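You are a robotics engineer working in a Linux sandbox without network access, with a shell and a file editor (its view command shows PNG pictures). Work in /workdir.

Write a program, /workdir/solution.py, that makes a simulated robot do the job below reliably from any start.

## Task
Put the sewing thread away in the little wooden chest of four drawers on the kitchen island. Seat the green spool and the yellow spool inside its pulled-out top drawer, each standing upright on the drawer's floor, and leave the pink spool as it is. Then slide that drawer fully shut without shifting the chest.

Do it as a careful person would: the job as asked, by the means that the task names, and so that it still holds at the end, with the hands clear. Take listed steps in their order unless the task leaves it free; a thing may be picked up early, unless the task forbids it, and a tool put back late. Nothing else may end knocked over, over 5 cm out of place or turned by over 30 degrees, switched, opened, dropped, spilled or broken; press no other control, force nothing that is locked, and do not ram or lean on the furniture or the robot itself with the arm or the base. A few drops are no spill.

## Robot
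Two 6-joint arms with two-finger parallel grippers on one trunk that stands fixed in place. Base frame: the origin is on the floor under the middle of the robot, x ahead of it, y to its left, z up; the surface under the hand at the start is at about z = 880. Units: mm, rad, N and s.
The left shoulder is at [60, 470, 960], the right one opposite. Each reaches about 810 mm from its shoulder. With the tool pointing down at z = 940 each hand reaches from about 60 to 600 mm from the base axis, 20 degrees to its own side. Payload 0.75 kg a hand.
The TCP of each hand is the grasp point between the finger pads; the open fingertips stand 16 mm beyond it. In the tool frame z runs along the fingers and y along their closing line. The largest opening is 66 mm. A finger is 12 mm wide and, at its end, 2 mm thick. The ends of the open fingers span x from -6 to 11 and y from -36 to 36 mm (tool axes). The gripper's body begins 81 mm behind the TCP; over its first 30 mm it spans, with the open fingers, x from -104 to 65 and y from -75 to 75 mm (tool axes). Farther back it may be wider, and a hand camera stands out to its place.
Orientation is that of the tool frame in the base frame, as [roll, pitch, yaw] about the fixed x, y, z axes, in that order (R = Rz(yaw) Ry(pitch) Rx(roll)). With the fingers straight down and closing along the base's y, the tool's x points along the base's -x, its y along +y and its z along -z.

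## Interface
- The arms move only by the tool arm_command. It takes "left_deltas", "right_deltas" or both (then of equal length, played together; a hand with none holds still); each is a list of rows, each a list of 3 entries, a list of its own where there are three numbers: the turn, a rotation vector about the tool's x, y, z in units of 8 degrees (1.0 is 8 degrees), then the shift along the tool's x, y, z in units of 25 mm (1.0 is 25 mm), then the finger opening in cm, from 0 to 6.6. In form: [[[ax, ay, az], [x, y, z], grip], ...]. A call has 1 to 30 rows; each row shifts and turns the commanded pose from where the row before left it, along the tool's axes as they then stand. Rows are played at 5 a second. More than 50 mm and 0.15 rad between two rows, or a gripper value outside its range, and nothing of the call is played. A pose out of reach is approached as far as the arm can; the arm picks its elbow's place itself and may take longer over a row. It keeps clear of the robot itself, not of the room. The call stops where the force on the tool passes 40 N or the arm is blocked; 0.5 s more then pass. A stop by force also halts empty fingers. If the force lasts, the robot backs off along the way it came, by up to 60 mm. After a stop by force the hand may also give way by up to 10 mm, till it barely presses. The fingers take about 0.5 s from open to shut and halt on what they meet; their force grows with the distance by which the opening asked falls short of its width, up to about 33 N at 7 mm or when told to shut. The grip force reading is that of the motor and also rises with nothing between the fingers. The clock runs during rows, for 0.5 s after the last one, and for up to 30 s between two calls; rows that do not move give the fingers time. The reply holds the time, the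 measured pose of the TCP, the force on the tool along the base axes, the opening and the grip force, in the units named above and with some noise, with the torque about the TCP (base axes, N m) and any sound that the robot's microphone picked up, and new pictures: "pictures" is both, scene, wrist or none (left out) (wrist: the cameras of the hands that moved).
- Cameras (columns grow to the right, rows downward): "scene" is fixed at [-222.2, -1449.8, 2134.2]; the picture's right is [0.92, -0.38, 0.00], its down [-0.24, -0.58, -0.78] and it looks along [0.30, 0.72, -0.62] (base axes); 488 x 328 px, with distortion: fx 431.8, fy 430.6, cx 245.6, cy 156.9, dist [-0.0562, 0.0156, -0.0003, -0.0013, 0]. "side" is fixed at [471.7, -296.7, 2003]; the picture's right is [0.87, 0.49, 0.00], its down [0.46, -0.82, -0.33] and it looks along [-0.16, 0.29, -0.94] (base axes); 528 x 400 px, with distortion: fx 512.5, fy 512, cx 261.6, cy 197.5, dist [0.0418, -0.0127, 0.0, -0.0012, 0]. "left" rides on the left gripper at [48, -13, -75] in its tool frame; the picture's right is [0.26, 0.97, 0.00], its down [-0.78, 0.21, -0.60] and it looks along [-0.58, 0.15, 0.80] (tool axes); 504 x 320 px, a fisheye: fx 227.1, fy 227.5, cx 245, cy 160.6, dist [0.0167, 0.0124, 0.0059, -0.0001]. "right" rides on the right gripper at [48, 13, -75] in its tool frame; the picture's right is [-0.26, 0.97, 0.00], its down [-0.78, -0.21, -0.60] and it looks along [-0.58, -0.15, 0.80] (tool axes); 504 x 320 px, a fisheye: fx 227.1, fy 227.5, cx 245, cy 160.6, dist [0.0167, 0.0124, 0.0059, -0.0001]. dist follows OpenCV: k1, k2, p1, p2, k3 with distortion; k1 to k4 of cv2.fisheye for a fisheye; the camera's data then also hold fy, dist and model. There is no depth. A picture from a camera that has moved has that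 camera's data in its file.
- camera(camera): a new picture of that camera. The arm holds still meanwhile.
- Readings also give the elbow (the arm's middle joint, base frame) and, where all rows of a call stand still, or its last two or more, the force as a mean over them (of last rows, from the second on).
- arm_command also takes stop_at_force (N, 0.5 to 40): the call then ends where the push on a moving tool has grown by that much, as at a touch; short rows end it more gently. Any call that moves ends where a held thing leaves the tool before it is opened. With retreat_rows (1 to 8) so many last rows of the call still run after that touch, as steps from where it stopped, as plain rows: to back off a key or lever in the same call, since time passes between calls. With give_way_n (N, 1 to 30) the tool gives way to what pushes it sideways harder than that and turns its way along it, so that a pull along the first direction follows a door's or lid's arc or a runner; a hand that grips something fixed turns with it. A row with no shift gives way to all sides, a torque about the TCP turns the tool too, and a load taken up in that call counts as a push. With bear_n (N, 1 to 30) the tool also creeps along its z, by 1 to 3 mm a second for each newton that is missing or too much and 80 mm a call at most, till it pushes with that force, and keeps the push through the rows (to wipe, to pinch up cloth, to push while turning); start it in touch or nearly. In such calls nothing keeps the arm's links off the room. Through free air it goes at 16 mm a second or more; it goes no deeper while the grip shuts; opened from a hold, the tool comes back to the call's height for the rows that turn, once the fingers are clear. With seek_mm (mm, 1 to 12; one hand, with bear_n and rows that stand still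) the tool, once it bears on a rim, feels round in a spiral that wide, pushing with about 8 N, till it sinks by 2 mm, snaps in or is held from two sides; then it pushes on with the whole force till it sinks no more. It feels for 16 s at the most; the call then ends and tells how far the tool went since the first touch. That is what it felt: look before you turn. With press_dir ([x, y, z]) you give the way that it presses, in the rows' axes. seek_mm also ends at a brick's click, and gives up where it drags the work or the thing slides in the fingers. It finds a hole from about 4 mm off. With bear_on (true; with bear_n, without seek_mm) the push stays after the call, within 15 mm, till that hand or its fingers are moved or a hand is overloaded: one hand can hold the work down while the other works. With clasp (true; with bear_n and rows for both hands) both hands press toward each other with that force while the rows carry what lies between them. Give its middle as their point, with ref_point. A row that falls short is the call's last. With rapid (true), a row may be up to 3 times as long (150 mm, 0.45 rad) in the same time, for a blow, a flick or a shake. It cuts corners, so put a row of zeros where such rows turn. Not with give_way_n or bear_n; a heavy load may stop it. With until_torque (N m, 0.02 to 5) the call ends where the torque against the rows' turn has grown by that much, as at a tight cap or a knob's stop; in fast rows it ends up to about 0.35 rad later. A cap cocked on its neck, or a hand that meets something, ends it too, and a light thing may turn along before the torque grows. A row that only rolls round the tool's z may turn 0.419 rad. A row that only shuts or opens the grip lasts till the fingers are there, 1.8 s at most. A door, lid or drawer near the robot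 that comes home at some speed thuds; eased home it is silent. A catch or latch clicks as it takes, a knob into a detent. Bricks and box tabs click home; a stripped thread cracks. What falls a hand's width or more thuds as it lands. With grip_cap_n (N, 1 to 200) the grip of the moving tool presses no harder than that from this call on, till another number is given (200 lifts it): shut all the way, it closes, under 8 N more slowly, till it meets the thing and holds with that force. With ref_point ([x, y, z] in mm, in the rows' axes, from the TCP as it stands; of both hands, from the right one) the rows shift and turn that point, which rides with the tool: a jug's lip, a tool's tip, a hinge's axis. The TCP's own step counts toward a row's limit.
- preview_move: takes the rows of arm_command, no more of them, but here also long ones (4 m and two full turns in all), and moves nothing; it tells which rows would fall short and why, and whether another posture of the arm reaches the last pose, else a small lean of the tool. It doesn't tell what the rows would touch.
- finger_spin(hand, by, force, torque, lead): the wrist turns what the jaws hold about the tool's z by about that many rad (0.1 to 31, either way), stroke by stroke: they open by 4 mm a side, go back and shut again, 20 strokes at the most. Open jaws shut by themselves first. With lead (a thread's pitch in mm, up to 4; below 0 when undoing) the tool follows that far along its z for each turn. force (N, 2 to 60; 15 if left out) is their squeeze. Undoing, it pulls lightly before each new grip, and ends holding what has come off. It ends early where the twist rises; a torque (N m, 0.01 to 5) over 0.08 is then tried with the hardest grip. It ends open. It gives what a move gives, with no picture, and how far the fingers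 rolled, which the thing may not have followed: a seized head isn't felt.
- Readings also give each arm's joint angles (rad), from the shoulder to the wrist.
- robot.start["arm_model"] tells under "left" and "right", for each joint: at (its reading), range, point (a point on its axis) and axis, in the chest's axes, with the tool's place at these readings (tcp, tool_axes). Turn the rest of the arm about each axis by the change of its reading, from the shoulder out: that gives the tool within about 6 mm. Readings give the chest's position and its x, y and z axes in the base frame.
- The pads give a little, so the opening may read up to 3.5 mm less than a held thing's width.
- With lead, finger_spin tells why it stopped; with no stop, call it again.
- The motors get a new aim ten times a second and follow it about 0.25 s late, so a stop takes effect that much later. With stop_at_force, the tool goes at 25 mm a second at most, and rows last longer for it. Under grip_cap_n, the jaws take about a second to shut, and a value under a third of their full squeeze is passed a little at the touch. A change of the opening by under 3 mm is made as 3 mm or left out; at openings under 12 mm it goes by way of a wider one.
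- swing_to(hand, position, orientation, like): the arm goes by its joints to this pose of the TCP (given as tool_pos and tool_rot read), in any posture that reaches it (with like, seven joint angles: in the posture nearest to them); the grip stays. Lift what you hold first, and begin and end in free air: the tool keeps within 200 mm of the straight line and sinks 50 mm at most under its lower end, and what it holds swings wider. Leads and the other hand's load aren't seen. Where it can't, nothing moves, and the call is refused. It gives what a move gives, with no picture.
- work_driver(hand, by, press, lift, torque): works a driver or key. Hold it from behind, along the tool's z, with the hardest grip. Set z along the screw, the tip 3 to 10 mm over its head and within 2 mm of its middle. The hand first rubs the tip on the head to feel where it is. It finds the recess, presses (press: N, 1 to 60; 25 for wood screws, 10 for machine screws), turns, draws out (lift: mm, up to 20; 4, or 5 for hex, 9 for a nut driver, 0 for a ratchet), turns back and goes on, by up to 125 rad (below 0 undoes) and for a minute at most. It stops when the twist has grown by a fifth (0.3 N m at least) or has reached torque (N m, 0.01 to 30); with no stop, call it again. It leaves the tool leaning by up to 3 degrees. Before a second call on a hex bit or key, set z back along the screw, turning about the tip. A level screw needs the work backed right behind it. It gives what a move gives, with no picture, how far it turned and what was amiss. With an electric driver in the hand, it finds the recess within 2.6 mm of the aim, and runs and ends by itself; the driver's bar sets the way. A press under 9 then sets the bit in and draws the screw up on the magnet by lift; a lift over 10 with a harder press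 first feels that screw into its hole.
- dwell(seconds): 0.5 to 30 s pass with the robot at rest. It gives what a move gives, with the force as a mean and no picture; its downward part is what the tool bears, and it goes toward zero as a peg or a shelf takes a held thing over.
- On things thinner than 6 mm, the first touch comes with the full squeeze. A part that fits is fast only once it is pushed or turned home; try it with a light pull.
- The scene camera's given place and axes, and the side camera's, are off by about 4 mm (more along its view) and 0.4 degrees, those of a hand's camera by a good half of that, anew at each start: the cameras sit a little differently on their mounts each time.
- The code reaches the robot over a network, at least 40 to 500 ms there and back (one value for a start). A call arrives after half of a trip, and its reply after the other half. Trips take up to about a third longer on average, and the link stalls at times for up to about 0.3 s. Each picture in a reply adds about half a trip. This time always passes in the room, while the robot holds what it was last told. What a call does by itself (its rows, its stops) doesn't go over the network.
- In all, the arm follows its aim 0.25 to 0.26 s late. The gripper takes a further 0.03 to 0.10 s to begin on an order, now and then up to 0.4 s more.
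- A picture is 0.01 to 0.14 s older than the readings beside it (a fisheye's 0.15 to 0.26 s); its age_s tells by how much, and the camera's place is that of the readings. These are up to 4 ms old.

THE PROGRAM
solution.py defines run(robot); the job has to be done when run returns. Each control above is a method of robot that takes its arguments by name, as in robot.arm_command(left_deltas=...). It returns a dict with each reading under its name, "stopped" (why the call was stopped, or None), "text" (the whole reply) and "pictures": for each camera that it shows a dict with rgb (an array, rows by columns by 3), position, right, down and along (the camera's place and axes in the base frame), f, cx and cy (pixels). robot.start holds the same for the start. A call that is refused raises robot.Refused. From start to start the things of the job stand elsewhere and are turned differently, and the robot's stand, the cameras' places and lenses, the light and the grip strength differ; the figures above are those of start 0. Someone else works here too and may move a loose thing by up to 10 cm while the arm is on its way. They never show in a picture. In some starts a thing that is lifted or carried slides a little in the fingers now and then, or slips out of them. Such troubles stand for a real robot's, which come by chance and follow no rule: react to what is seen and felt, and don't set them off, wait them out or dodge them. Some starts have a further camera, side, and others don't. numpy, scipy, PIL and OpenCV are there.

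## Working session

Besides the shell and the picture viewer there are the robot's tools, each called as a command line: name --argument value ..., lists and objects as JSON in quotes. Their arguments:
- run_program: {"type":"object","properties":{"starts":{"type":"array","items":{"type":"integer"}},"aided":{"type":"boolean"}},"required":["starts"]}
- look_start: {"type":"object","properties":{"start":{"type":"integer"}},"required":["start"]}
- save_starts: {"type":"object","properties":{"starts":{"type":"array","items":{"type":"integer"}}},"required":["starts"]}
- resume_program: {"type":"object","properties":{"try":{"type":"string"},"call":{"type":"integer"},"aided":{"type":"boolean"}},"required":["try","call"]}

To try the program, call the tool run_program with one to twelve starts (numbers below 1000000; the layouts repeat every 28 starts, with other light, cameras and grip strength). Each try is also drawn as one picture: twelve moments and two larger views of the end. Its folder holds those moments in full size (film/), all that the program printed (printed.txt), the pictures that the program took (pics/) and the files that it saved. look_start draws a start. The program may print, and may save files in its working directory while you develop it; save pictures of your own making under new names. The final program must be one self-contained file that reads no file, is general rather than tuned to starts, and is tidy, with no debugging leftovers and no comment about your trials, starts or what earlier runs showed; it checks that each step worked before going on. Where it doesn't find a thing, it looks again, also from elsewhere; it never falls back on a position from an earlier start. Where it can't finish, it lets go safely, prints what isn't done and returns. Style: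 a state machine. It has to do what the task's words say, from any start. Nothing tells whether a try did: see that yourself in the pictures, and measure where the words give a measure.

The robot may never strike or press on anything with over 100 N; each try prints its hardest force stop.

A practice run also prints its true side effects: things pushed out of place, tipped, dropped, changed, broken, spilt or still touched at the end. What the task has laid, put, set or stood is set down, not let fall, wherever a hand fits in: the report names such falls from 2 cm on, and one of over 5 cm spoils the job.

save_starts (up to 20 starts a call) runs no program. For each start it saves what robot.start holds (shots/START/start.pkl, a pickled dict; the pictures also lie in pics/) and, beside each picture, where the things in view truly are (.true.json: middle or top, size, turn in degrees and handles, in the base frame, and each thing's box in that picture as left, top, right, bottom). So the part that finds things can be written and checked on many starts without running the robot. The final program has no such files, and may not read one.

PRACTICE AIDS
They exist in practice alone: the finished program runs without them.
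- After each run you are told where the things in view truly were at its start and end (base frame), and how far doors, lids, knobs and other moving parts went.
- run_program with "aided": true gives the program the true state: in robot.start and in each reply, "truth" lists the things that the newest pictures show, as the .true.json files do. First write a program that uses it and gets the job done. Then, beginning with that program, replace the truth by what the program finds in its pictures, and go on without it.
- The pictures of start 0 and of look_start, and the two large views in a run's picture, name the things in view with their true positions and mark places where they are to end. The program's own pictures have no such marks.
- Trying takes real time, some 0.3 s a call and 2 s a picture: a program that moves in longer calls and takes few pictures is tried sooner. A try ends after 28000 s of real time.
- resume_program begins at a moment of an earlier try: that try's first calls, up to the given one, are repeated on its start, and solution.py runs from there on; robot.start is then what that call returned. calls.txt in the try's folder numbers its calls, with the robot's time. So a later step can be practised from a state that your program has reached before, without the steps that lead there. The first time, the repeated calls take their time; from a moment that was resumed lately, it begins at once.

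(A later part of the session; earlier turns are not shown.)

```bash
cd /workdir; cat src/e_world.py src/f_spool.py
```

```text
# ------------------------------------------------------------- where the chest and the hands are

TABLE_Z = 880.0
OFFSET_SPREAD = np.radians([1.5, 1.5, 2.0, 2.5, 3.0, 3.0])
PLAY_SPREAD = np.radians([0.22, 0.3, 0.38, 0.6, 0.6, 0.6])
CHEST_SPREAD = np.array([25.0, 25.0, 4.0, 0.12])
EDGE_NOISE, SURPRISE_COST = 3.0, 3.0
FIT_FLOOR = np.diag([0.002] * 3 + [0.5] * 3 + [0.3]) ** 2
CHEST_GUESSES = list(product(range(330, 571, 60), range(-180, 181, 60), (-0.3, 0.0, 0.3)))


class Calibration:
    """A Kalman filter of the chest's place and of what each joint's reading is off by.

    Its state is the chest's x, y, z and yaw in the base frame, the drawer's slide, and for each
    arm six steady offsets and six of play, which fade and are renewed as that arm moves.
    """

    STEADY = {"left": slice(5, 11), "right": slice(17, 23)}
    PLAY = {"left": slice(11, 17), "right": slice(23, 29)}

    def __init__(self):
        x, y, yaw = np.mean(CHEST_GUESSES, 0)
        self.state = np.r_[x, y, TABLE_Z, yaw, FULL_SLIDE, np.zeros(24)]
        self.covariance = np.diag(np.r_[CHEST_SPREAD, 4.0, np.tile(np.r_[OFFSET_SPREAD, PLAY_SPREAD], 2)] ** 2)
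        self.chest_found, self.stretch = False, dict.fromkeys(HANDS, FULL_STRETCH)

    @property
    def chest(self):
        return pose(rot_z(self.state[3]), self.state[:3])

    @property
    def slide(self):
        return self.state[4]

    def offsets(self, hand):
        return self.state[self.STEADY[hand]] + self.state[self.PLAY[hand]]

    def tool(self, hand, joints):
        return inverse(self.chest) @ forward_kinematics(hand, joints + self.offsets(hand))

    def joints(self, hand, tool):
        return inverse_kinematics(hand, self.chest @ tool) - self.offsets(hand)

    def arm_moved(self, hand, angle):
        kept, play = np.exp(-angle / 0.5), self.PLAY[hand]
        self.state[play] *= kept
        self.covariance[play] *= kept
        self.covariance[:, play] *= kept
        self.covariance[play, play] += np.diag((1 - kept**2) * PLAY_SPREAD**2)

    def arm_stopped(self, hand, joints):
        """The joints' friction reads as a force that grows with the stretch, so stretch less from now on."""
        tool = forward_kinematics(hand, joints)
        stretch = length(tool[:3, 3] - WRIST_TO_TCP * tool[:3, 2] - SHOULDERS[hand])
        if stretch > MILD_STRETCH:
            self.stretch[hand] = max(self.stretch[hand] - 7, MILD_STRETCH)

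    def drawer_pushed(self, distance, doubt):
        """Expect the drawer farther in by that distance; allow for the chest and the watching arm having moved."""
        self.arm_moved("right", 0.05)
        self.state[4] = max(self.slide - distance, 0)
        self.covariance[:5, :5] += np.diag([0.7, 0.3, 0, 0.003, doubt]) ** 2

    def forget_chest(self, slide_doubt):
        self.covariance[:5, :5] += np.diag(np.r_[CHEST_SPREAD * [1, 1, 0, 1], slide_doubt] ** 2)
        self.chest_found = False

    def linearised(self, hand, joints, mount):
        """The expected (camera, slide), how it changes with the state, and its covariance."""
        state, camera = self.state, self.tool(hand, joints) @ mount
        slopes = np.zeros((7, len(state)))
        for i, step in enumerate(1e-5 * np.eye(len(state))):
            self.state = state + step
            slopes[:6, i] = difference(self.tool(hand, joints) @ mount, camera) / 1e-5
        self.state, slopes[6, 4] = state, 1
        return (camera, self.slide), slopes, slopes @ self.covariance @ slopes.T + FIT_FLOOR

    def find_chest(self, view, hand, joints):
        """Search the whole work area in a picture; the best place becomes the state's."""
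        lens = forward_kinematics(hand, joints + self.offsets(hand)) @ view.mount
        places = [pose(rot_z(yaw), [x, y, self.state[2]]) for x, y, yaw in CHEST_GUESSES]
        self.state[[0, 1, 3]] = np.mean(CHEST_GUESSES, 0)
        covariance = self.linearised(hand, joints, view.mount)[2]
        fit = search_chest(view, [(inverse(place) @ lens, self.slide) for place in places], covariance, 10)
        place = lens @ inverse(fit.camera)
        self.state[[0, 1, 3]] = *place[:2, 3], np.arctan2(place[1, 0], place[0, 0])
        return fit

    def observe(self, view, hand, joints):
        """Fit the chest in a picture, learn from it and give the view its camera's pose."""
        first = None if self.chest_found else self.find_chest(view, hand, joints)
        guess, slopes, covariance = self.linearised(hand, joints, view.mount)

        def surprise(fit):
            return np.r_[difference(fit.camera, guess[0]), fit.slide - guess[1]]

        def worth(fit):
            return fit.merit - SURPRISE_COST * surprise(fit) @ np.linalg.solve(covariance, surprise(fit))

        start = (first.camera, first.slide) if first else guess
        best = fit_edges(view, visible_edges, view.backdrop, start, guess, covariance, (8, 6, 4, 3, 2, 2))
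        if best.matched < 0.7 * best.expected or np.trace(covariance[:3, :3]) > 0.03**2:
            best = max(best, search_chest(view, [guess], covariance, 4), key=worth)
        enough = self.chest_found or best.matched > max(150, 0.6 * best.expected)
        view.shows_chest = best.sound and enough and worth(best) > -20
        view.shows_drawer = view.shows_chest and best.drawer_share > 0.25
        view.lacks_chest = best.expected > 150 and best.matched < 0.35 * best.expected
        if view.shows_chest:
            noise = np.linalg.inv(best.information / EDGE_NOISE**2 + 1e-6 * np.linalg.inv(covariance))
            gain = self.covariance @ slopes.T @ np.linalg.inv(covariance + noise)
            self.state = self.state + gain @ surprise(best)
            self.covariance = self.covariance - gain @ slopes @ self.covariance
            self.chest_found = True
        view.camera, view.slide = self.tool(hand, joints) @ view.mount, self.slide
# ------------------------------------------------------------------------------- seeing the spools

SPOOL_RADIUS, SPOOL_HALF, THREAD_RADIUS, THREAD_HALF, RIM_HALF, BORE_RADIUS = 14.0, 21.5, 12.0, 15.8, 17.8, 3.2
SEATED_Z = DRAWER_FLOOR + SPOOL_HALF
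CIRCLE = np.array([[np.cos(a), np.sin(a), 0] for a in np.linspace(0, 2 * np.pi, 24, endpoint=False)])
# Thread, inner and outer rim of the flange, and bore, at each end of a spool.
SPOOL_RINGS = np.array([[CIRCLE * radius + end * height * UP for radius, height in (
    (THREAD_RADIUS, THREAD_HALF), (SPOOL_RADIUS, RIM_HALF), (SPOOL_RADIUS, SPOOL_HALF),
    (BORE_RADIUS, SPOOL_HALF))] for end in (-1, 1)])
PATCH, FINE = 64, 4
GOOD_OVERLAP, BORE_CREDIT, BORE_CONTRAST, SEATED_CONTRAST = 0.55, 0.25, 0.2, 0.28
HELD_SPREADS = (0.03, 0.3, 0, 6, 1, 6)


@dataclass
class Sighting:
    """A spool as fitted to a picture. Its pose has the origin in its middle and z along its axis."""
    pose: np.ndarray
    overlap: float
    misfit: float


def thread_colour(view, colour):
    """From 0 to 1, how much each pixel looks like thread of that colour."""
    smooth = cv2.GaussianBlur(view.rgb, (0, 0), 0.7)
    red, green, blue = np.moveaxis(np.log(smooth + 5), -1, 0)
    to_green, from_blue = green - red, green - blue
    if colour == "green":
        shade = np.clip((90 - smooth[..., 0]) / 40, 0, 1)  # there the light comes off the wood and is browner
        strength = (np.minimum(to_green + 0.12 * shade, from_blue - 0.15 * shade) - 0.08) / 0.2
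    elif colour == "yellow":
        strength = (from_blue + 2 * np.minimum(to_green, -0.1) - 6 * np.maximum(to_green, 0) - 0.53) / 0.35
    else:
        strength = (-to_green - np.maximum(from_blue, 0) - 0.16) / 0.15
    return np.clip(strength + 0.5, 0, 1) * (view.free > 0)


class Patch:
    """The part of a picture about a spool, enlarged or shrunk to a set size."""

    def __init__(self, view, thread, centre):
        self.view, distance = view, length(centre - view.camera[:3, 3])
        self.scale = view.focal[0] * 2 * np.arctan(38 / distance) / PATCH
        self.corner = view.project(view.camera, centre) - self.scale * (PATCH - 1) / 2
        pixels = (self.corner + self.scale * np.stack(np.meshgrid(*[np.arange(PATCH)] * 2), -1)).astype(np.float32)
        thread, brightness, free = (cv2.remap(image.astype(np.float32), pixels, None, cv2.INTER_LINEAR)
                                    for image in (thread, np.log(view.brightness), shrunk(view.free, 2)))
        depth = cast_rays(chest_boxes(view.slide), view.camera[:3, 3], view.rays(pixels.reshape(-1, 2)))[0]
        clear = cv2.erode((depth.reshape(PATCH, PATCH) > distance - 18).astype(np.uint8), np.ones((3, 3), np.uint8))
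        dark = cv2.morphologyEx(brightness, cv2.MORPH_BLACKHAT, cv2.getStructuringElement(cv2.MORPH_ELLIPSE, (13, 13)))
        self.free, self.shown = free > 0.99, (free > 0.99) & (clear > 0)
        self.thread, self.bore = (cv2.GaussianBlur(image, (0, 0), 1.0) for image in (thread, np.clip(dark / 0.6, 0, 1)))

    def render(self, spool):
        """How much of each pixel is thread, bore and end face, were the spool at that pose."""
        pixels = self.view.project(self.view.camera, apply(spool, SPOOL_RINGS))
        rings = np.round(16 * (FINE * ((pixels - self.corner) / self.scale + 0.5) - 0.5)).astype(np.int32)
        canvas = np.zeros((PATCH * FINE, PATCH * FINE, 3), np.uint8)
        height = apply(inverse(spool), self.view.camera[:3, 3])[2]
        near = rings[int(height > 0)]
        for shape, value, least in ((rings[:, 0], (255, 0, 0), 0), (near[1:3], (0, 0, 0), THREAD_HALF),
                                    (near[2], (0, 0, 255), SPOOL_HALF), (near[3], (0, 255, 255), SPOOL_HALF)):
            if abs(height) >= least:
                cv2.fillConvexPoly(canvas, cv2.convexHull(shape.reshape(-1, 2)), value, shift=4)
        small = cv2.resize(canvas, (PATCH, PATCH), interpolation=cv2.INTER_AREA).astype(np.float32) / 255
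        return np.moveaxis(cv2.GaussianBlur(small, (0, 0), 1.0 + 0.5 / self.scale), -1, 0)

    def centred(self, spool):
        """The spool, slid sideways until the middle of its thread is the middle of the patch."""
        for _ in range(2):
            thread = self.render(spool)[0] * self.shown
            if thread.sum() > 10:
                middles = np.array([center_of_mass(thread)[::-1], [(PATCH - 1) / 2] * 2])
                rays = self.view.rays(self.corner + self.scale * middles)
                drawn, seen = rays / np.minimum(rays[:, 2:], -0.2) * (spool[2, 3] - self.view.camera[2, 3])
                spool = shifted(spool, (seen - drawn) * [1, 1, 0])
        return spool

    def fit(self, guess, axes, spreads, rounds=8):
        """Fit a spool that may turn about and shift along the axes as far as the spreads say."""
        loose = np.nonzero(spreads)[0]
        moves = (np.kron(np.eye(2), axes) * spreads).T[loose]
        probes = np.array([0.04] * 3 + [0.7] * 3)[loose] / np.array(spreads)[loose]
        amounts = np.zeros(len(loose))
        for _ in range(rounds):
            thread, bore, face = self.render(nudged(guess, amounts @ moves))
            weights = np.stack([self.shown, self.shown * (face > 0.9)]) / 2.0
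            misses = (np.stack([self.thread - thread, self.bore - bore]) * weights).ravel()
            slopes = np.array([((self.render(nudged(guess, (amounts + probe) @ moves))
                                 - self.render(nudged(guess, (amounts - probe) @ moves)))[:2] * weights).ravel()
                               / (2 * probe.sum()) for probe in np.diag(probes)])
            step = np.linalg.solve(slopes @ slopes.T + np.eye(len(loose)), slopes @ misses - amounts)
            amounts += step / max(1, np.abs(step / probes).max() / 8)
            if np.abs(step / probes).max() < 0.15:
                break
        spool = nudged(guess, amounts @ moves)
        thread, bore, face = self.render(spool)
        around = cv2.dilate(thread + face, np.ones((13, 13), np.uint8)) > 0.3
        union = np.maximum(thread * self.shown, self.thread * self.free)[around].sum()
        overlap = np.minimum(thread, self.thread)[self.shown].sum() / max(union, 60.0)
        stray_bore = np.abs(self.bore - bore)[self.shown & (bore > 0.3)].sum()
        return Sighting(spool, overlap, 1 - overlap + stray_bore / max(union, 60.0))


def could_rest(point, level, slide):
    """Tells whether a spool could rest at that level with its middle over the point."""
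    x, y = point[:2]
    on_chest = -4 < x < CHEST_DEPTH + 4 and abs(y) < CHEST_HALF_WIDTH + 4
    if level == DRAWER_FLOOR:
        return -slide < x < DRAWER_LENGTH - slide and abs(y - DRAWER_Y) < DRAWER_INSIDE
    return on_chest if level == CHEST_HEIGHT else not on_chest and -170 < x < 215 and abs(y) < 500


def find_spool(view, colour):
    """The best sighting of a spool that stands or lies on the table, in the drawer or on the chest."""
    thread, eye, sightings = thread_colour(view, colour), view.camera[:3, 3], []
    _, _, stats, middles = cv2.connectedComponentsWithStats((thread > 0.5).astype(np.uint8))
    for area, middle in sorted(zip(stats[1:, cv2.CC_STAT_AREA], middles[1:].tolist()), reverse=True)[:14]:
        ray = view.rays(np.array(middle))
        for level in (0.0, DRAWER_FLOOR, CHEST_HEIGHT):
            distance = (level + 18 - eye[2]) / min(ray[2], -0.05)
            centre = eye + ray * distance
            size = area * (distance / view.focal[0]) ** 2
            if distance < 40 or area < 12 or not 40 < size < 1900 or not could_rest(centre, level, view.slide):
                continue
            patch = Patch(view, thread, centre)
            standing = pose(np.eye(3), [*centre[:2], level + SPOOL_HALF])
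            fit = patch.fit(patch.centred(standing), np.eye(3), [0, 0, 0, 30, 30, 0.7])
            credit = BORE_CREDIT * (find_by_bore(view, fit.pose, BORE_CONTRAST, 4.0) is not None)
            sightings.append(Sighting(fit.pose, fit.overlap + credit, fit.misfit - credit))
            if sightings[-1].misfit > 0.2:
                for yaw in np.arange(4) * np.pi / 4:
                    lying = pose(rot_z(yaw) @ rot_y(np.pi / 2), [*centre[:2], level + SPOOL_RADIUS])
                    sightings.append(patch.fit(patch.centred(lying), np.eye(3), [0, 0, 1, 30, 30, 0.7], 6))
                    sightings[-1].misfit += distance / 2500
    best = min(sightings, key=lambda sighting: sighting.misfit, default=None)
    return best if best and best.overlap > GOOD_OVERLAP else None


def find_held_spool(view, colour, expected):
    """The sighting of a spool between the fingers, where it may have slid or swung from the expected pose."""
    patch, axes = Patch(view, thread_colour(view, colour), expected[:3, 3]), (view.camera @ inverse(view.mount))[:3, :3]
    best = patch.fit(expected, axes, HELD_SPREADS)
    if best.misfit > 0.25:
        for swing, drop in product((-0.7, -0.35, 0, 0.35, 0.7), (-8, 0, 8)):
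            start = nudged(expected, np.r_[swing * axes[:, 1], drop * axes[:, 2]])
            sighting = patch.fit(start, axes, HELD_SPREADS)
            best = sighting if sighting.misfit < best.misfit - 0.05 else best
    return best if best.overlap > GOOD_OVERLAP else None


def find_by_bore(view, spool, least_contrast, leeway=10.0):
    """The spool, slid across its axis so that the bore in its upper face lies on the picture's.

    The face shows well even in the drawer's shade, where the thread loses its colour.
    """
    marks = np.arange(-leeway - 12, leeway + 12.1, 0.5)
    plane = np.stack(np.meshgrid(marks, marks, [SPOOL_HALF]), -1)[:, :, 0]
    pixels = view.project(view.camera, apply(spool, plane)).astype(np.float32)
    face = cv2.remap(view.brightness, pixels, None, cv2.INTER_LINEAR, borderMode=cv2.BORDER_REPLICATE)
    x, y = np.mgrid[-11:11.1:0.5, -11:11.1:0.5]
    radius, sector = np.hypot(x, y), np.round(np.arctan2(y, x) * 4 / np.pi) % 8
    kernels = [radius < BORE_RADIUS] + [(radius > 5) & (radius < 11) & (sector == k) for k in range(8)]
    bore, *rim = (cv2.filter2D(face, -1, kernel / kernel.sum()) for kernel in kernels)
    likely = (length(plane[..., :2]) < leeway) & (look_up(view.free, pixels) > 0)
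    contrast = np.log(np.min(rim, 0) / bore) * likely
    if contrast.max() < least_contrast:
        return None
    middle = np.average(plane, (0, 1), np.dstack([np.maximum(contrast - 0.7 * contrast.max(), 0)] * 3))
    return spool @ pose(np.eye(3), middle * [1, 1, 0])
```

```bash
cd /workdir; cat src/g_plan.py src/h_rig.py
```

```text
# ------------------------------------------------------------------------------------- planning

AMPLE_ROOM, LEAST_ROOM = 12.0, 3.0
GRASP_OPENING, RELEASE_OPENING = 44.0, 37.0
PAD = np.array([3.5, 0.0, 8.0])  # the spot between the finger pads that takes a spool's axis
GRASP_ABOVE_MIDDLE = 11.0
FRONT_RESERVE = 62.0  # how far behind the drawer's front the first spool should stand
STANDING_TILTS, LYING_TILTS = range(0, 46, 5), range(-50, 61, 5)
DETOUR_COST = 3.0  # the room that is worth setting a spool down and taking it anew
OPEN_SLIDE = FULL_SLIDE - 15  # the least that leaves room to seat the spools
STANDOFF, CRUISE_Z = 45.0, CHEST_HEIGHT + 20
STAGING_SPOTS = ((-80, 220), (-80, -210), (-100, -100), (-30, 260))


@dataclass
class Hold:
    """How a hand holds a spool: the tool's tilt that stands it upright, and its middle in the tool frame."""
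    tilt: float
    middle: np.ndarray

    @property
    def pose(self):
        return pose(leaning(0, self.tilt).T, self.middle)

    def tool(self, heading, centre, lying=False):
        axes = leaning(heading, self.tilt - np.copysign(90, self.tilt) * lying)
        return pose(axes, centre - axes @ self.middle)


@dataclass
class Place:
    """A tool pose that takes or leaves a spool, the room about the hand there, and its worth."""
    heading: float
    centre: np.ndarray
    lying: bool
    room: float
    worth: float


def best_of(options):
    return max(filter(None, options), key=lambda option: option.worth, default=None)


def is_lying(spool):
    return abs(spool[2, 2]) < 0.7


def standing_hold(tilt):
    return Hold(tilt, PAD - GRASP_ABOVE_MIDDLE * leaning(0, tilt)[2])


def hand_points(opening, hold=None, resting=True):
    """Points on a hand and its spool in the tool frame, and which of them may rest on a support."""
    points = np.concatenate([finger_outline(opening).reshape(-1, 3), BODY_POINTS])
    load = apply(hold.pose, SPOOL_RINGS[:, 2, ::2]).reshape(-1, 3) if hold else np.zeros((0, 3))
    return np.concatenate([points, load]), resting & (np.arange(len(points) + len(load)) >= len(points))


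class Planner:
    """Finds tool poses and paths that one arm can reach and that keep clear of chest and spools."""

    def __init__(self, calibration, hand, spools):
        self.calibration, self.hand, self.spools = calibration, hand, list(spools)
        self.boxes, self.stretch = chest_boxes(calibration.slide), calibration.stretch[hand]
        self.shoulder = apply(inverse(calibration.chest), SHOULDERS[hand])

    def room(self, tools, body):
        """The least gap between the hand and its surroundings at each pose, up to an ample one."""
        (points, resting), tools = body, np.asarray(tools)
        points = points @ tools[:, :3, :3].transpose(0, 2, 1) + tools[:, None, :3, 3]
        points[:, resting, 2] += AMPLE_ROOM
        gaps = points[..., 2].min(1, initial=AMPLE_ROOM)
        lowest, highest = points.min(0) - AMPLE_ROOM, points.max(0) + AMPLE_ROOM

        def near(low, high):
            return points[:, np.all((lowest < high) & (highest > low), 1)]

        for box in self.boxes:
            close = near(box.low, box.high)
            gaps = np.minimum(gaps, length(close - close.clip(box.low, box.high)).min(1, initial=1e6))
        for spool in self.spools:
            local = apply(inverse(spool), near(spool[:3, 3] - 26, spool[:3, 3] + 26))
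            outside = np.maximum([length(local[..., :2]) - SPOOL_RADIUS, np.abs(local[..., 2]) - SPOOL_HALF], 0)
            gaps = np.minimum(gaps, np.hypot(*outside).min(1, initial=1e6))
        return gaps

    def spare_reach(self, tool):
        return self.stretch - length(tool[..., :3, 3] - WRIST_TO_TCP * tool[..., :3, 2] - self.shoulder)

    def reaches(self, tool):
        joints = self.calibration.joints(self.hand, tool)
        return self.spare_reach(tool) > -0.5 and np.all((JOINT_RANGES[0] < joints) & (joints < JOINT_RANGES[1]))

    def leaned(self, tool):
        """The tool, leaned about its TCP as far as it takes to bring the wrist within reach."""
        outward = tool[:3, 3] - self.shoulder
        allowed = (outward @ outward + WRIST_TO_TCP**2 - self.stretch**2) / (2 * WRIST_TO_TCP * length(outward))
        excess = np.arccos(np.clip(unit(outward) @ tool[:3, 2], -1, 1)) - np.arccos(np.clip(allowed, -1, 1))
        return pose(turn(max(excess, 0) * unit(np.cross(tool[:3, 2], outward))) @ tool[:3, :3], tool[:3, 3])

    def line(self, start, end):
        step = difference(end, start)
        count = int(length(step[3:]) / 8) + 1
        return [self.leaned(nudged(start, step * share)) for share in np.linspace(0, 1, count + 1)[1:]]

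    def sweep(self, start, end):
        """The poses on the way between two, when all joints move evenly."""
        first, last = (self.calibration.joints(self.hand, tool) for tool in (start, end))
        count = int(np.abs(last - first).max() / 0.02) + 1
        return [self.calibration.tool(self.hand, joints) for joints in np.linspace(first, last, count + 1)[1:]]

    def way_out(self, tool, body):
        """The roomiest way up from a pose: first a draw back within the fingers' plane, then straight up."""
        back = unit(np.cross(UP, tool[:3, 1]))
        back = back * (1 if back @ tool[:3, 2] < 0 else -1)
        rise = CRUISE_Z - apply(tool, body[0])[:, 2].min()
        ways = []
        for draw in (0, 15, 30, 50, 70) if rise > 0 else ():
            corner = shifted(tool, draw * back + min(STANDOFF, rise) * UP)
            legs = self.line(tool, corner), self.line(corner, shifted(corner, max(rise - STANDOFF, 0) * UP))
            ways.append((self.room(legs[0] + legs[1], body).min() + self.room(legs[1], body).min() - draw / 25, legs))
        return max(ways, key=lambda way: way[0])[1] if ways else ([tool], [tool])

    def route(self, start, end, body):
        """A clear path between two poses: direct if there is room, or else over the chest."""
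        direct, ends = self.sweep(start, end), self.room([start, end], body).min()
        if self.room(direct, body).min() > ends - 1:
            return direct
        rise, fall = (sum(self.way_out(tool, body), []) for tool in (start, end))
        paths = []
        for extra in (0, 15, 30, 60):
            tops = [self.leaned(shifted(way[-1], extra * UP)) for way in (rise, fall)]
            paths.append(rise + self.sweep(rise[-1], tops[0]) + self.sweep(*tops)
                         + self.sweep(tops[1], fall[-1]) + fall[::-1] + [end])
            if self.room(paths[-1], body).min() > ends - 1:
                break
        return max(paths, key=lambda path: self.room(path, body).min())

    def places(self, hold, headings, centres, lying, body, favour=0.0):
        """For each heading that can be reached, the best of the given spots for a spool so held."""
        centres, found = np.array(centres, float), []
        for heading in headings:
            tools = np.tile(hold.tool(heading, np.zeros(3), lying), (len(centres), 1, 1))
            tools[:, :3, 3] += centres
            near = np.nonzero(self.spare_reach(tools) > 0)[0]
            if len(near) and self.reaches(tools[near[0]]):
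                rooms = self.room(tools[near], body)
                stretch = np.maximum(1 - self.spare_reach(tools[near]) / 15, 0)
                worths = rooms - stretch + np.broadcast_to(favour, len(centres))[near]
                best = near[worths.argmax()]
                wrist = self.calibration.joints(self.hand, tools[best])[[3, 5]]
                found.append(Place(heading, centres[best], lying, rooms[worths.argmax()], worths.max() - length(wrist)))
        return best_of(place for place in found if place.room > LEAST_ROOM)

    def drawer_place(self, hold, last):
        """The best spot in the open drawer; unless it is the last spool, one that leaves room for another."""
        slide, margin = self.calibration.slide, SPOOL_RADIUS + 5
        spots = np.array([[x, y, SEATED_Z] for x in np.arange(-slide + margin, -margin, 4)
                          for y in np.arange(-DRAWER_INSIDE + margin + 2, DRAWER_INSIDE - margin, 4) + DRAWER_Y])
        favour = 0.0 if last else 0.5 * np.minimum(spots[:, 0] + slide - FRONT_RESERVE, 0)
        return self.places(hold, range(-100, 101, 10), spots, False, hand_points(RELEASE_OPENING, hold), favour)

    def table_place(self, hold, spots):
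        """The best of the given spots on the table; the spool is stood there if it can be, or else laid."""
        body = hand_points(GRASP_OPENING, hold)
        for lying, height in ((False, SPOOL_HALF), (True, SPOOL_RADIUS)):
            place = self.places(hold, range(-180, 180, 15), [[x, y, height] for x, y in spots], lying, body)
            if place:
                return place
        return None

    def grasp(self, spool, tilt, blind):
        """The best way to take a spool with the tool at that tilt, as (hold, place), but not from a blind side."""
        if is_lying(spool):
            along = np.degrees(np.arctan2(spool[1, 2], spool[0, 2]))
            hold, headings = Hold(tilt - np.copysign(90, tilt), PAD), (along, along + 180)
        else:
            hold, headings = standing_hold(tilt), range(-180, 180, 10)
        headings = [heading for heading in headings if all(np.cos(np.radians(heading - side)) < 0.9 for side in blind)]
        own_side = (spool[1, 3] > 0) == (self.hand == "left")
        return hold, self.places(hold, headings, [spool[:3, 3]], is_lying(spool), hand_points(GRASP_OPENING),
                                 0.0 if own_side else -2.0)


@dataclass
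class Plan:
    hand: str
    hold: Hold
    take: Place
    staging: tuple  # the spot on the table that the spool goes to first, if any
    worth: float


def plan_transfer(calibration, spool, others, last, detour_cost, blind):
    """Choose the hand and the grasp that leave most room both in taking a spool and in seating it.

    Where no grasp serves well for both, or the drawer isn't open, the spool first goes to a clear spot on the table.
    """
    planners, is_open = [Planner(calibration, hand, others) for hand in HANDS], calibration.slide > OPEN_SLIDE
    seats = {(planner, tilt): planner.drawer_place(standing_hold(tilt), last)
             for planner, tilt in product(planners, STANDING_TILTS) if is_open}

    def together(first, second):
        return min(first.worth, second.worth) + 0.1 * (first.worth + second.worth - 2 * AMPLE_ROOM)

    def direct(start, sides=()):
        options = [(planner.hand, *planner.grasp(start, tilt, sides), seat)
                   for (planner, tilt), seat in seats.items() if seat]
        return best_of(Plan(hand, hold, take, None, together(take, seat)) for hand, hold, take, seat in options if take)

    plans = [None if is_lying(spool) else direct(spool, blind)]
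    if not plans[0] or plans[0].worth < AMPLE_ROOM - detour_cost - 1:
        grasps = [(planner, *planner.grasp(spool, tilt, blind))
                  for planner, tilt in product(planners, LYING_TILTS if is_lying(spool) else STANDING_TILTS)]
        for spot in STAGING_SPOTS:
            onward = direct(pose(np.eye(3), [*spot, SPOOL_HALF]))
            for planner, hold, take in grasps if onward or not is_open else ():
                place = take and planner.table_place(hold, [spot])
                if place:
                    cost = detour_cost + 20 * place.lying + length(place.centre - take.centre) / 500
                    worth = together(take, place)
                    worth = min(worth, onward.worth if onward else worth) + 0.1 * (worth - AMPLE_ROOM)
                    plans.append(Plan(planner.hand, hold, take, spot, worth - cost))
    return best_of(plans)
# ---------------------------------------------------------------------------------- moving the arms

# How far the command leads each joint that moves down or up, and how that grows as the arm reaches out.
JOINT_SLACK = np.array([[-3, 10, -8, -0.5, -3.5, -2], [3, 12, 8, 0.5, 3.5, 2]]) / 1000
SLACK_BY_REACH = np.array([[0, -7.6e-5, 0, 0, 0, 0], [0, -0.4e-5, 0, 0, 0, 0]])
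FAST, STEADY, SLOW = 24.0, 12.0, 5.0  # mm a row
ROWS_A_CALL = 30


class Stopped(Exception):
    """A move ended early."""


def joint_slack(joints):
    reach = UPPER_ARM * np.sin(joints[1] + ELBOW_KINK) + FOREARM * np.sin(joints[1] + joints[2])
    return JOINT_SLACK + SLACK_BY_REACH * max(reach, 250)


def row(step, opening):
    """A row of arm_command for a step that is given as a pose in the tool's frame."""
    return [(turn_vector(step[:3, :3]) / np.radians(8)).tolist(), (step[:3, 3] / 25).tolist(), opening / 10]


def reported_tool(reply, hand):
    return pose(Rotation.from_euler("xyz", reply[f"{hand}_tool_rot"]).as_matrix(), reply[f"{hand}_tool_pos"])


def reported_camera(picture):
    return pose(np.c_[picture["right"], picture["down"], picture["along"]], picture["position"])


class Arm:
    """One arm: its readings, its camera, and moves to true poses in the chest's frame."""

    def __init__(self, robot, calibration, hand):
        self.robot, self.calibration, self.hand = robot, calibration, hand
        tool = reported_tool(robot.start, hand)
        self.joints, self.lead = inverse_kinematics(hand, tool), np.zeros(6)
        self.opening = self.grip = min(robot.start[f"{hand}_opening"], FULLY_OPEN)
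        self.mount, self.mount_known = inverse(tool) @ reported_camera(robot.start["pictures"][hand]), False

    @property
    def tool(self):
        return self.calibration.tool(self.hand, self.joints)

    def command(self, rows, **options):
        reply = self.robot.arm_command(**{f"{self.hand}_deltas": rows}, pictures="none", **options)
        joints = inverse_kinematics(self.hand, reported_tool(reply, self.hand))
        self.calibration.arm_moved(self.hand, length(joints - self.joints))
        self.joints, self.opening = joints, reply[f"{self.hand}_opening"]
        if reply["stopped"]:
            self.calibration.arm_stopped(self.hand, joints)
            self.lead = np.zeros(6)
            raise Stopped(reply["stopped"])

    def set_grip(self, *openings):
        self.grip = openings[-1]
        self.command([row(np.eye(4), opening) for opening in openings])

    def shift(self, offset):
        """Move the command by a short offset, gently and with no lead for friction."""
        count = int(length(offset) / 2.5) + 1
        self.command([row(pose(np.eye(3), offset @ self.tool[:3, :3] / count), self.grip)] * count)

    def follow(self, path, pace):
        """Go along a path of tool poses. The command leads each joint by what its friction takes."""
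        path = [self.tool, *path]
        steps = np.array([difference(b, a) for a, b in zip(path, path[1:])])
        marks = np.r_[0, np.cumsum(np.maximum(length(steps[:, 3:]), 280 * length(steps[:, :3])))]
        count = int(marks[-1] / pace) + 1
        joints = np.array([self.calibration.joints(self.hand, tool) for tool in path])
        stations = np.stack([np.interp(np.linspace(0, marks[-1], count + 1)[1:], marks, joint) for joint in joints.T], 1)
        for part in np.array_split(stations, -(-count // ROWS_A_CALL)):
            rows, here, aim = [], self.joints, forward_kinematics(self.hand, self.joints + self.lead)
            for station in part:
                change = np.clip(12 * (station - here), -0.35 / pace, 0.35 / pace)
                self.lead, here = np.clip(self.lead + change, *joint_slack(station)), station
                previous, aim = aim, forward_kinematics(self.hand, station + self.lead)
                rows.append(row(inverse(previous) @ aim, self.grip))
            self.command(rows)

    def settle(self, target, tolerance=1.2, tries=3):
        """Correct the last millimetres."""
        for _ in range(tries):
            if length(difference(target, self.tool)[3:]) > tolerance:
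                self.follow([target], SLOW)

    def look(self, held=None):
        """Take a picture and fit the chest in it, leaving out a held spool's part of it."""
        picture = self.robot.camera(camera=self.hand)["pictures"][self.hand]
        if not self.mount_known and self.opening > FULLY_OPEN - 2:
            mount = measure_mount(View(picture, self.mount, self.opening))
            self.mount, self.mount_known = (self.mount, False) if mount is None else (mount, True)
        view = View(picture, self.mount, self.opening, held)
        self.calibration.observe(view, self.hand, self.joints)
        return view
```

```bash
cd /workdir; cat src/i_job.py
```

```text
# ------------------------------------------------------------------------------- the state machine

COLOURS = ("green", "yellow")
PARKING = {"left": pose(leaning(-20, 10), [-190, 340, 250]), "right": pose(leaning(20, 10), [-190, -340, 250])}
# Hand, tool pose, and the middle of what its camera sees best from there.
LOOKOUTS = [(hand, pose(leaning(heading, tilt), position), np.array(middle)) for hand, position, heading, tilt, middle in (
    ("left", (-150, 110, 260), -25, 8, (-90, 110, 20)), ("left", (-130, 290, 210), -35, 10, (-70, 250, 20)),
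    ("left", (-60, 110, 200), -60, 20, (-55, 55, 100)), ("left", (20, 250, 210), -70, 5, (50, 190, 20)),
    ("left", (-110, 190, 100), -75, 30, (-70, 60, 0)), ("left", (-130, 400, 240), 0, 10, (0, 400, 20)),
    ("right", (-150, -270, 220), 30, 10, (-70, -250, 20)), ("right", (-130, -170, 190), 40, 10, (-80, -110, 20)),
    ("right", (-90, -40, 200), 55, 20, (-55, 40, 110)), ("right", (20, -250, 210), 70, 5, (60, -190, 20)),
    ("right", (-110, -130, 100), 70, 30, (-70, 0, 0)), ("right", (-130, -400, 240), 0, 10, (0, -400, 20)))]
DRAWER_LOOKOUT = pose(leaning(-60, 20), [-60, 110, 200])
WATCH_POSE = pose(leaning(65, 20), [-100, -140, 150])
SIGHT_RANGE = 420.0
CLOSING_OPENINGS, HOLDING_RANGE = (38.0, 33.0, 29.0, 24.0, 18.0), (20.0, 32.0)
PUSH_OPENING, PUSH_TILT = 54.0, 45.0
KNOB_OPENINGS, TUCKED_SLIDE = (40.0, 30.0, 25.0, 21.0, 17.0, 13.0), 16.0
SHUT_GAP, CHEST_LEEWAY = 0.8, 6.0
MOST_VISITS = 20


class GiveUp(Exception):
    """The job can't be finished."""


def is_seated(spool, slide):
    x, y, z = spool[:3, 3]
    return not is_lying(spool) and abs(z - SEATED_Z) < 5 and could_rest((x, y), DRAWER_FLOOR, slide)


def is_shaded(spool, slide):
    return spool[2, 3] < DRAWER_WALL_Z[1] + 8 and could_rest(spool[:3, 3], DRAWER_FLOOR, slide)


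def is_overhung(spool):
    x, y, z = spool[:3, 3]
    return -FULL_SLIDE - 50 < x < 0 and abs(y) < CHEST_HALF_WIDTH + 30 and z < FRONT_Z[0]


def pushing_pose(slide):
    """The tool's pose with a fingertip on either side of the knob of the drawer at that slide."""
    axes = leaning(0, PUSH_TILT)
    return pose(axes, [-slide - FRONT_BOARD, DRAWER_Y, KNOB_Z] - FINGER[0, 0] * axes[:, 2])


def knob_pose(slide):
    """The tool's pose with that knob between its pads."""
    axes = leaning(0, PUSH_TILT)
    return pose(axes, [-slide - FRONT_BOARD - KNOB_OUT, DRAWER_Y, KNOB_Z] - axes @ PAD)


class Job:
    """Each state is a method that does one step, checks it, and returns the state to go on with."""

    def __init__(self, robot):
        self.robot, self.calibration = robot, Calibration()
        self.arms = {hand: Arm(robot, self.calibration, hand) for hand in HANDS}
        self.arm, self.parked = self.arms["left"], set()
        self.spools, self.seats, self.last_seen, self.detoured = {}, {}, {}, set()
        self.colour = self.plan = self.hold = self.place = self.chest_before = self.failure = None
        self.doubts, self.misses, self.uncovering, self.closing = 0, [], False, False

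    def run(self):
        state, visits = self.survey, Counter()
        while state:
            visits[state.__name__] += 1
            try:
                if visits[state.__name__] > MOST_VISITS:
                    raise GiveUp(f"the step '{state.__name__}' fails again and again")
                state = state()
            except (Stopped, self.robot.Refused) as stop:
                print(f"Stopped in '{state.__name__}': {stop}")
                state = self.recover
            except GiveUp as reason:
                state = None if self.failure else self.give_up
                self.failure, visits = self.failure or reason, Counter()
        self.report()

    # Helpers of the states.

    def planner(self, arm=None):
        return Planner(self.calibration, (arm or self.arm).hand, self.spools.values())

    def travel(self, arm, target, pace=FAST):
        planner, hold = self.planner(arm), self.hold if arm is self.arm else None
        body = hand_points(max(arm.opening, arm.grip), hold, resting=False)
        self.parked.discard(arm.hand)
        arm.follow(planner.route(arm.tool, planner.leaned(target), body), STEADY if hold else pace)

    def park(self, arm):
        if arm.hand not in self.parked:
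            self.travel(arm, PARKING[arm.hand])
            self.parked.add(arm.hand)

    def take_turn(self, hand):
        """Park the other arm, so that this one has the table to itself."""
        self.park(self.arms["right" if hand == "left" else "left"])
        self.arm = self.arms[hand]
        self.parked.discard(hand)

    def look(self):
        return self.arm.look(self.hold.pose if self.hold else None)

    def look_from(self, hand, tool):
        self.take_turn(hand)
        self.travel(self.arm, tool)
        if not self.hold and self.arm.grip < FULLY_OPEN:
            self.arm.set_grip(FULLY_OPEN)
        return self.look()

    def sight(self, view, colour):
        """The spool as the view shows it, if it does. One that was seated is known by its bore."""
        if colour in self.seats:
            spool = find_by_bore(view, shifted(self.seats[colour], [-view.slide, 0, 0]), SEATED_CONTRAST)
            if spool is not None:
                return Sighting(spool, 1.0, 0.0)
        sighting = find_spool(view, colour)
        near = sighting and length(sighting.pose[:3, 3] - view.camera[:3, 3]) < SIGHT_RANGE
        return sighting if near and (colour in COLOURS or is_seated(sighting.pose, view.slide)) else None

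    def remember(self, colour, spool):
        self.spools[colour], self.last_seen[colour] = spool, spool[:3, 3]

    def note_standing(self, view):
        for colour in (*COLOURS, "pink"):
            sighting = None if self.hold and colour == self.colour else self.sight(view, colour)
            if sighting and not is_lying(sighting.pose):
                self.remember(colour, sighting.pose)

    def seated(self, colour):
        return colour in self.spools and is_seated(self.spools[colour], self.calibration.slide)

    def is_last(self):
        return all(self.seated(colour) for colour in COLOURS if colour != self.colour)

    def lift(self, pace):
        """Leave a tight spot by the roomiest way."""
        first, second = self.planner().way_out(self.arm.tool, hand_points(self.arm.opening, self.hold))
        self.arm.follow(first, SLOW)
        self.arm.follow(second, pace)

    def check_hold(self, view):
        """Measure how the spool sits between the fingers, and tell whether that is known now.

        In the drawer's shade it can't be measured, but the bore shows whether it has slid.
        """
        if not HOLDING_RANGE[0] < self.arm.opening < HOLDING_RANGE[1]:
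            raise Stopped(f"the {self.colour} spool is not between the fingers")
        expected = self.arm.tool @ self.hold.pose
        if is_shaded(expected, view.slide):
            spool = find_by_bore(view, expected, BORE_CONTRAST)
            return spool is not None and length(difference(spool, expected)[3:]) < 4.5
        sighting = find_held_spool(view, self.colour, expected)
        slid = sighting and difference(sighting.pose, expected)
        if sighting and (length(slid[3:]) > 2.0 or length(slid[:3]) > 0.06):
            spool = inverse(self.arm.tool) @ sighting.pose
            self.hold = Hold(np.degrees(np.arctan2(-spool[0, 2], -spool[2, 2])), spool[:3, 3])
        return bool(sighting)

    def choose_place(self):
        planner = self.planner()
        if self.plan.staging:
            place = planner.table_place(self.hold, [self.plan.staging])
        else:
            place = planner.drawer_place(self.hold, self.is_last())
        return place or planner.table_place(self.hold, STAGING_SPOTS)

    def place_pose(self, height=0.0):
        tool = self.hold.tool(self.place.heading, self.place.centre, self.place.lying)
        return self.planner().leaned(shifted(tool, height * UP))

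    def place_still_serves(self):
        planner, tool = self.planner(), self.hold.tool(self.place.heading, self.place.centre, self.place.lying)
        room = planner.room([tool], hand_points(RELEASE_OPENING, self.hold))[0]
        return planner.spare_reach(tool) > -4 and room > max(LEAST_ROOM, self.place.room - 3)

    # The states.

    def survey(self):
        """Find the chest, and let each arm see it twice, which also tells where its hand truly is."""
        for hand in [self.arm.hand] if self.hold else HANDS:
            sights = 0
            for _, tool, _ in (entry for entry in LOOKOUTS if entry[0] == hand):
                if sights < 2 and (self.calibration.chest_found or tool[2, 3] > CRUISE_Z + 30):
                    view = self.look_from(hand, tool)
                    if view.shows_chest:
                        sights += 1
                        self.note_standing(view)
            if not sights and self.calibration.chest_found:
                raise GiveUp(f"the {hand} hand's camera doesn't recognise the chest")
        if not self.calibration.chest_found:
            raise GiveUp("the chest is not to be found")
        return self.carry if self.hold else self.meet_drawer if self.closing else self.choose

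    def lose_chest(self):
        """The chest isn't where it was: all places have to be found anew."""
        self.lift(STEADY)
        self.calibration.forget_chest(10.0 if self.calibration.slide > OPEN_SLIDE else 30.0)
        self.spools.clear()
        self.uncovering = False
        return self.survey

    def choose(self):
        slide = self.calibration.slide
        if slide > 2 * TUCKED_SLIDE if self.uncovering else slide < OPEN_SLIDE:
            return self.work_drawer
        waiting = [colour for colour in COLOURS if not self.seated(colour)]
        if not waiting:
            return self.inspect
        self.colour = waiting[0]
        return self.reach if self.colour in self.spools else self.search

    def work_drawer(self):
        """Slide the drawer by its knob: in, to uncover a spool that is out of reach under it, or out again."""
        self.take_turn("left")
        self.arm.grip, before = PUSH_OPENING, self.calibration.slide
        self.travel(self.arm, knob_pose(before + 35))
        if not self.look().shows_chest:
            return self.lose_chest
        self.arm.follow(self.planner().line(self.arm.tool, knob_pose(self.calibration.slide)), SLOW)
        self.arm.settle(knob_pose(self.calibration.slide))
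        self.arm.set_grip(*KNOB_OPENINGS)
        if self.arm.opening < self.arm.grip + 1.5:
            raise Stopped("the knob is not between the fingers")
        start, goal = self.arm.tool, TUCKED_SLIDE if self.uncovering else FULL_SLIDE - 1
        try:
            self.arm.follow(self.planner().line(start, shifted(start, [self.calibration.slide - goal, 0, 0])), SLOW)
        finally:
            self.calibration.drawer_pushed(self.arm.tool[0, 3] - start[0, 3], 5.0)
            for colour, spool in self.spools.items():
                self.spools[colour] = shifted(spool, [is_shaded(spool, before) * (before - self.calibration.slide), 0, 0])
        self.arm.set_grip(30.0, PUSH_OPENING)
        self.arm.shift(np.array([-35.0, 0, 0]))
        return self.choose if self.look_from("left", DRAWER_LOOKOUT).shows_drawer else self.lose_chest

    def search(self):
        """Look for the spool from one lookout after another. One that seems to lie is looked at twice."""
        self.spools.pop(self.colour, None)
        middle, lying = self.last_seen.get(self.colour, np.zeros(3)), []
        for hand, tool, _ in sorted(LOOKOUTS, key=lambda entry: length((entry[2] - middle) * [1, 1, 2])):
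            view = self.look_from(hand, tool)
            if view.lacks_chest:
                return self.lose_chest
            sighting = self.sight(view, self.colour)
            if sighting and not is_lying(sighting.pose):
                self.remember(self.colour, sighting.pose)
                return self.choose
            lying += [sighting] if sighting else []
            if len(lying) == 2:
                break
        if not lying:
            raise GiveUp(f"the {self.colour} spool is not to be found")
        self.remember(self.colour, min(lying, key=lambda sighting: sighting.misfit).pose)
        return self.choose

    def reach(self):
        """Plan the spool's transfer, hover before it and make sure that it is still there."""
        spool = self.spools[self.colour]
        others = [place for colour, place in self.spools.items() if colour != self.colour]
        detour_cost = 50.0 if self.colour in self.detoured else DETOUR_COST
        blind = [heading for centre, heading in self.misses if length(centre - spool[:3, 3]) < 15]
        self.plan = plan_transfer(self.calibration, spool, others, self.is_last(), detour_cost, blind)
        if not self.plan:
            self.misses.clear()
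            if is_overhung(spool) and not (blind or self.uncovering):
                self.uncovering = True
                return self.choose
            return self.search
        self.take_turn(self.plan.hand)
        self.arm.grip = GRASP_OPENING
        self.travel(self.arm, self.approach()[0])
        view = self.look()
        if view.lacks_chest:
            return self.lose_chest
        sighting = self.sight(view, self.colour)
        if not sighting:
            return self.miss
        self.remember(self.colour, sighting.pose)
        as_planned = (length(sighting.pose[:3, 3] - spool[:3, 3]) < 6 and abs(sighting.pose[:3, 2] @ spool[:3, 2]) > 0.99)
        return self.grasp if as_planned and not self.seated(self.colour) else self.choose

    def approach(self):
        """The path from the hovering pose to the planned grasp of the spool where it was last seen."""
        take, others = self.plan.take, [place for colour, place in self.spools.items() if colour != self.colour]
        tool = self.plan.hold.tool(take.heading, self.spools[self.colour][:3, 3], take.lying)
        way = Planner(self.calibration, self.plan.hand, others).way_out(tool, hand_points(GRASP_OPENING))[0]
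        return way[::-1] + [tool]

    def grasp(self):
        """Bring the fingers about the spool, look once more, and close them."""
        path = self.approach()
        self.arm.settle(path[0], 3.0)
        self.arm.follow(path[1:-2], SLOW)
        self.arm.settle(path[-1])
        sighting, spool = self.sight(self.look(), self.colour), self.spools[self.colour]
        if not sighting or length(sighting.pose[:3, 3] - spool[:3, 3]) > 9:
            return self.miss
        self.remember(self.colour, sighting.pose)
        self.arm.settle(self.approach()[-1], 2.0)
        self.hold, self.doubts = self.plan.hold, 0
        del self.spools[self.colour]
        self.seats.pop(self.colour, None)
        self.arm.set_grip(*CLOSING_OPENINGS)
        self.check_hold(self.look())
        return self.carry

    def miss(self):
        """The spool isn't seen where the hand went for it. Should it still be there, come from another side."""
        self.misses.append((self.spools[self.colour][:3, 3], self.plan.take.heading))
        self.lift(STEADY)
        return self.search

    def carry(self):
        """Lift the spool and take it to above its place."""
        self.lift(STEADY)
        self.place = self.choose_place()
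        if not self.place:
            raise GiveUp(f"there is no place for the {self.colour} spool")
        self.travel(self.arm, self.place_pose(CRUISE_Z + SPOOL_HALF - self.place.centre[2]))
        return self.set_down

    def set_down(self):
        """Lower the spool in ever shorter steps, checking the hold and the place before each."""
        level = np.inf
        for height in (STANDOFF + 5, 16, 5, 0, 0, 0):
            view = self.look()
            if view.lacks_chest:
                return self.lose_chest
            if not self.check_hold(view) and self.doubts < 2:
                self.doubts += 1
                return self.carry
            if not self.place_still_serves():
                return self.carry
            target = self.place_pose(height)
            miss = difference(target, self.arm.tool)
            landed = miss[5] > -1.2 or miss[5] > -4 and self.arm.tool[2, 3] > level - 1
            if height == 0 and landed and length(miss[3:5]) < 4 and length(miss[:3]) < 0.08:
                break
            level = self.arm.tool[2, 3]
            self.arm.follow(self.planner().line(self.arm.tool, target), SLOW)
        return self.release

    def release(self):
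        self.arm.set_grip(27.0, 32.0, RELEASE_OPENING)
        spool, self.hold, self.uncovering = self.arm.tool @ self.hold.pose, None, False
        self.remember(self.colour, spool)
        if self.plan.staging:
            self.detoured.add(self.colour)
        if is_shaded(spool, self.calibration.slide):
            self.seats[self.colour] = pose(np.eye(3), [spool[0, 3] + self.calibration.slide, spool[1, 3], SEATED_Z])
        self.arm.follow(self.planner().way_out(self.arm.tool, hand_points(RELEASE_OPENING))[0], SLOW)
        return self.finish if self.failure else self.verify

    def verify(self):
        """See that the spool stands where it was left."""
        self.arm.set_grip(GRASP_OPENING)
        view = self.look()
        del self.spools[self.colour]
        self.note_standing(view)
        return self.choose

    def inspect(self):
        """See both spools standing in the drawer at the same time, before it is shut."""
        view = self.look_from("left", DRAWER_LOOKOUT)
        if not view.shows_chest:
            return self.lose_chest
        for colour in COLOURS:
            del self.spools[colour]
        self.note_standing(view)
        return self.meet_drawer if all(self.seated(colour) for colour in COLOURS) else self.choose

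    def meet_drawer(self):
        """The right hand's camera watches the gap, and the left hand goes before the drawer's front."""
        self.take_turn("left")
        self.arm.grip, self.closing = PUSH_OPENING, True
        self.travel(self.arm, pushing_pose(self.calibration.slide + 30))
        self.look()
        self.travel(self.arms["right"], WATCH_POSE)
        if not self.arms["right"].look().shows_chest:
            return self.lose_chest
        if self.chest_before is not None:
            self.check_chest(3 * CHEST_LEEWAY)
        self.chest_before = self.calibration.chest
        return self.push

    def check_chest(self, leeway):
        if length(difference(self.calibration.chest, self.chest_before)[3:]) > leeway:
            raise GiveUp("the chest gives way to the push")

    def watch_drawer(self, advance, doubt):
        """Measure the gap after a push, and tell whether the drawer was seen. The chest must stay where it was."""
        self.calibration.drawer_pushed(advance, doubt)
        view = self.arms["right"].look()
        self.check_chest(CHEST_LEEWAY)
        return view.shows_drawer

    def push(self):
        """Slide the drawer most of the way in."""
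        for gap in (80.0, 50.0, 25.0):
            if self.calibration.slide > gap:
                self.arm.follow(self.planner().line(self.arm.tool, pushing_pose(gap)), SLOW)
                if not self.watch_drawer(self.calibration.slide - gap, 6.0):
                    return self.lose_chest
        return self.ease_home

    def ease_home(self):
        """Close the rest of the gap by its measured width, as the chest slides if pushed beyond that."""
        gap = max(self.calibration.slide, 0)
        advance = gap + 2.0 if gap < 3 else 0.75 * gap
        self.arm.shift(np.array([advance, 0, 0]))
        if not self.watch_drawer(advance, 1.5):
            return self.lose_chest
        return self.withdraw if gap < 3 and self.calibration.slide < SHUT_GAP else self.ease_home

    def withdraw(self):
        """Take the hand off the drawer and see that it stays shut."""
        self.arm.shift(np.array([-40.0, 0, 0]))
        if not self.watch_drawer(0, 1.5):
            return self.lose_chest
        return self.finish if self.calibration.slide < 2 * SHUT_GAP else self.meet_drawer

    def recover(self):
        """After a stop: go on with a spool that is still held, or else get clear and look again."""
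        self.arm.set_grip(*[self.arm.grip] * 3)
        if self.hold and HOLDING_RANGE[0] < self.arm.opening < HOLDING_RANGE[1]:
            return self.carry
        if self.hold:
            self.hold, self.last_seen[self.colour] = None, self.arm.tool[:3, 3] * [1, 1, 0.5]
        self.arm.set_grip(max(self.arm.grip, RELEASE_OPENING))
        self.lift(STEADY)
        if self.failure:
            return self.finish
        return self.meet_drawer if self.closing else self.choose

    def give_up(self):
        """Put down whatever is held, on the table."""
        if self.hold:
            self.plan.staging = min(STAGING_SPOTS, key=lambda spot: length(spot - self.arm.tool[:2, 3]))
        return self.carry if self.hold else self.finish

    def finish(self):
        self.park(self.arm)
        for arm in self.arms.values():
            self.park(arm)

    def report(self):
        undone = [f"the {colour} spool is not seated" for colour in COLOURS if not (self.closing or self.seated(colour))]
        undone += ["the drawer is not shut"] if self.calibration.slide > 2 * SHUT_GAP else []
        if undone:
            print(f"Not done, as {self.failure}: {'; '.join(undone)}.")
        else:
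            print("Done: both spools stand in the drawer, and it is shut.")


def run(robot):
    Job(robot).run()
```

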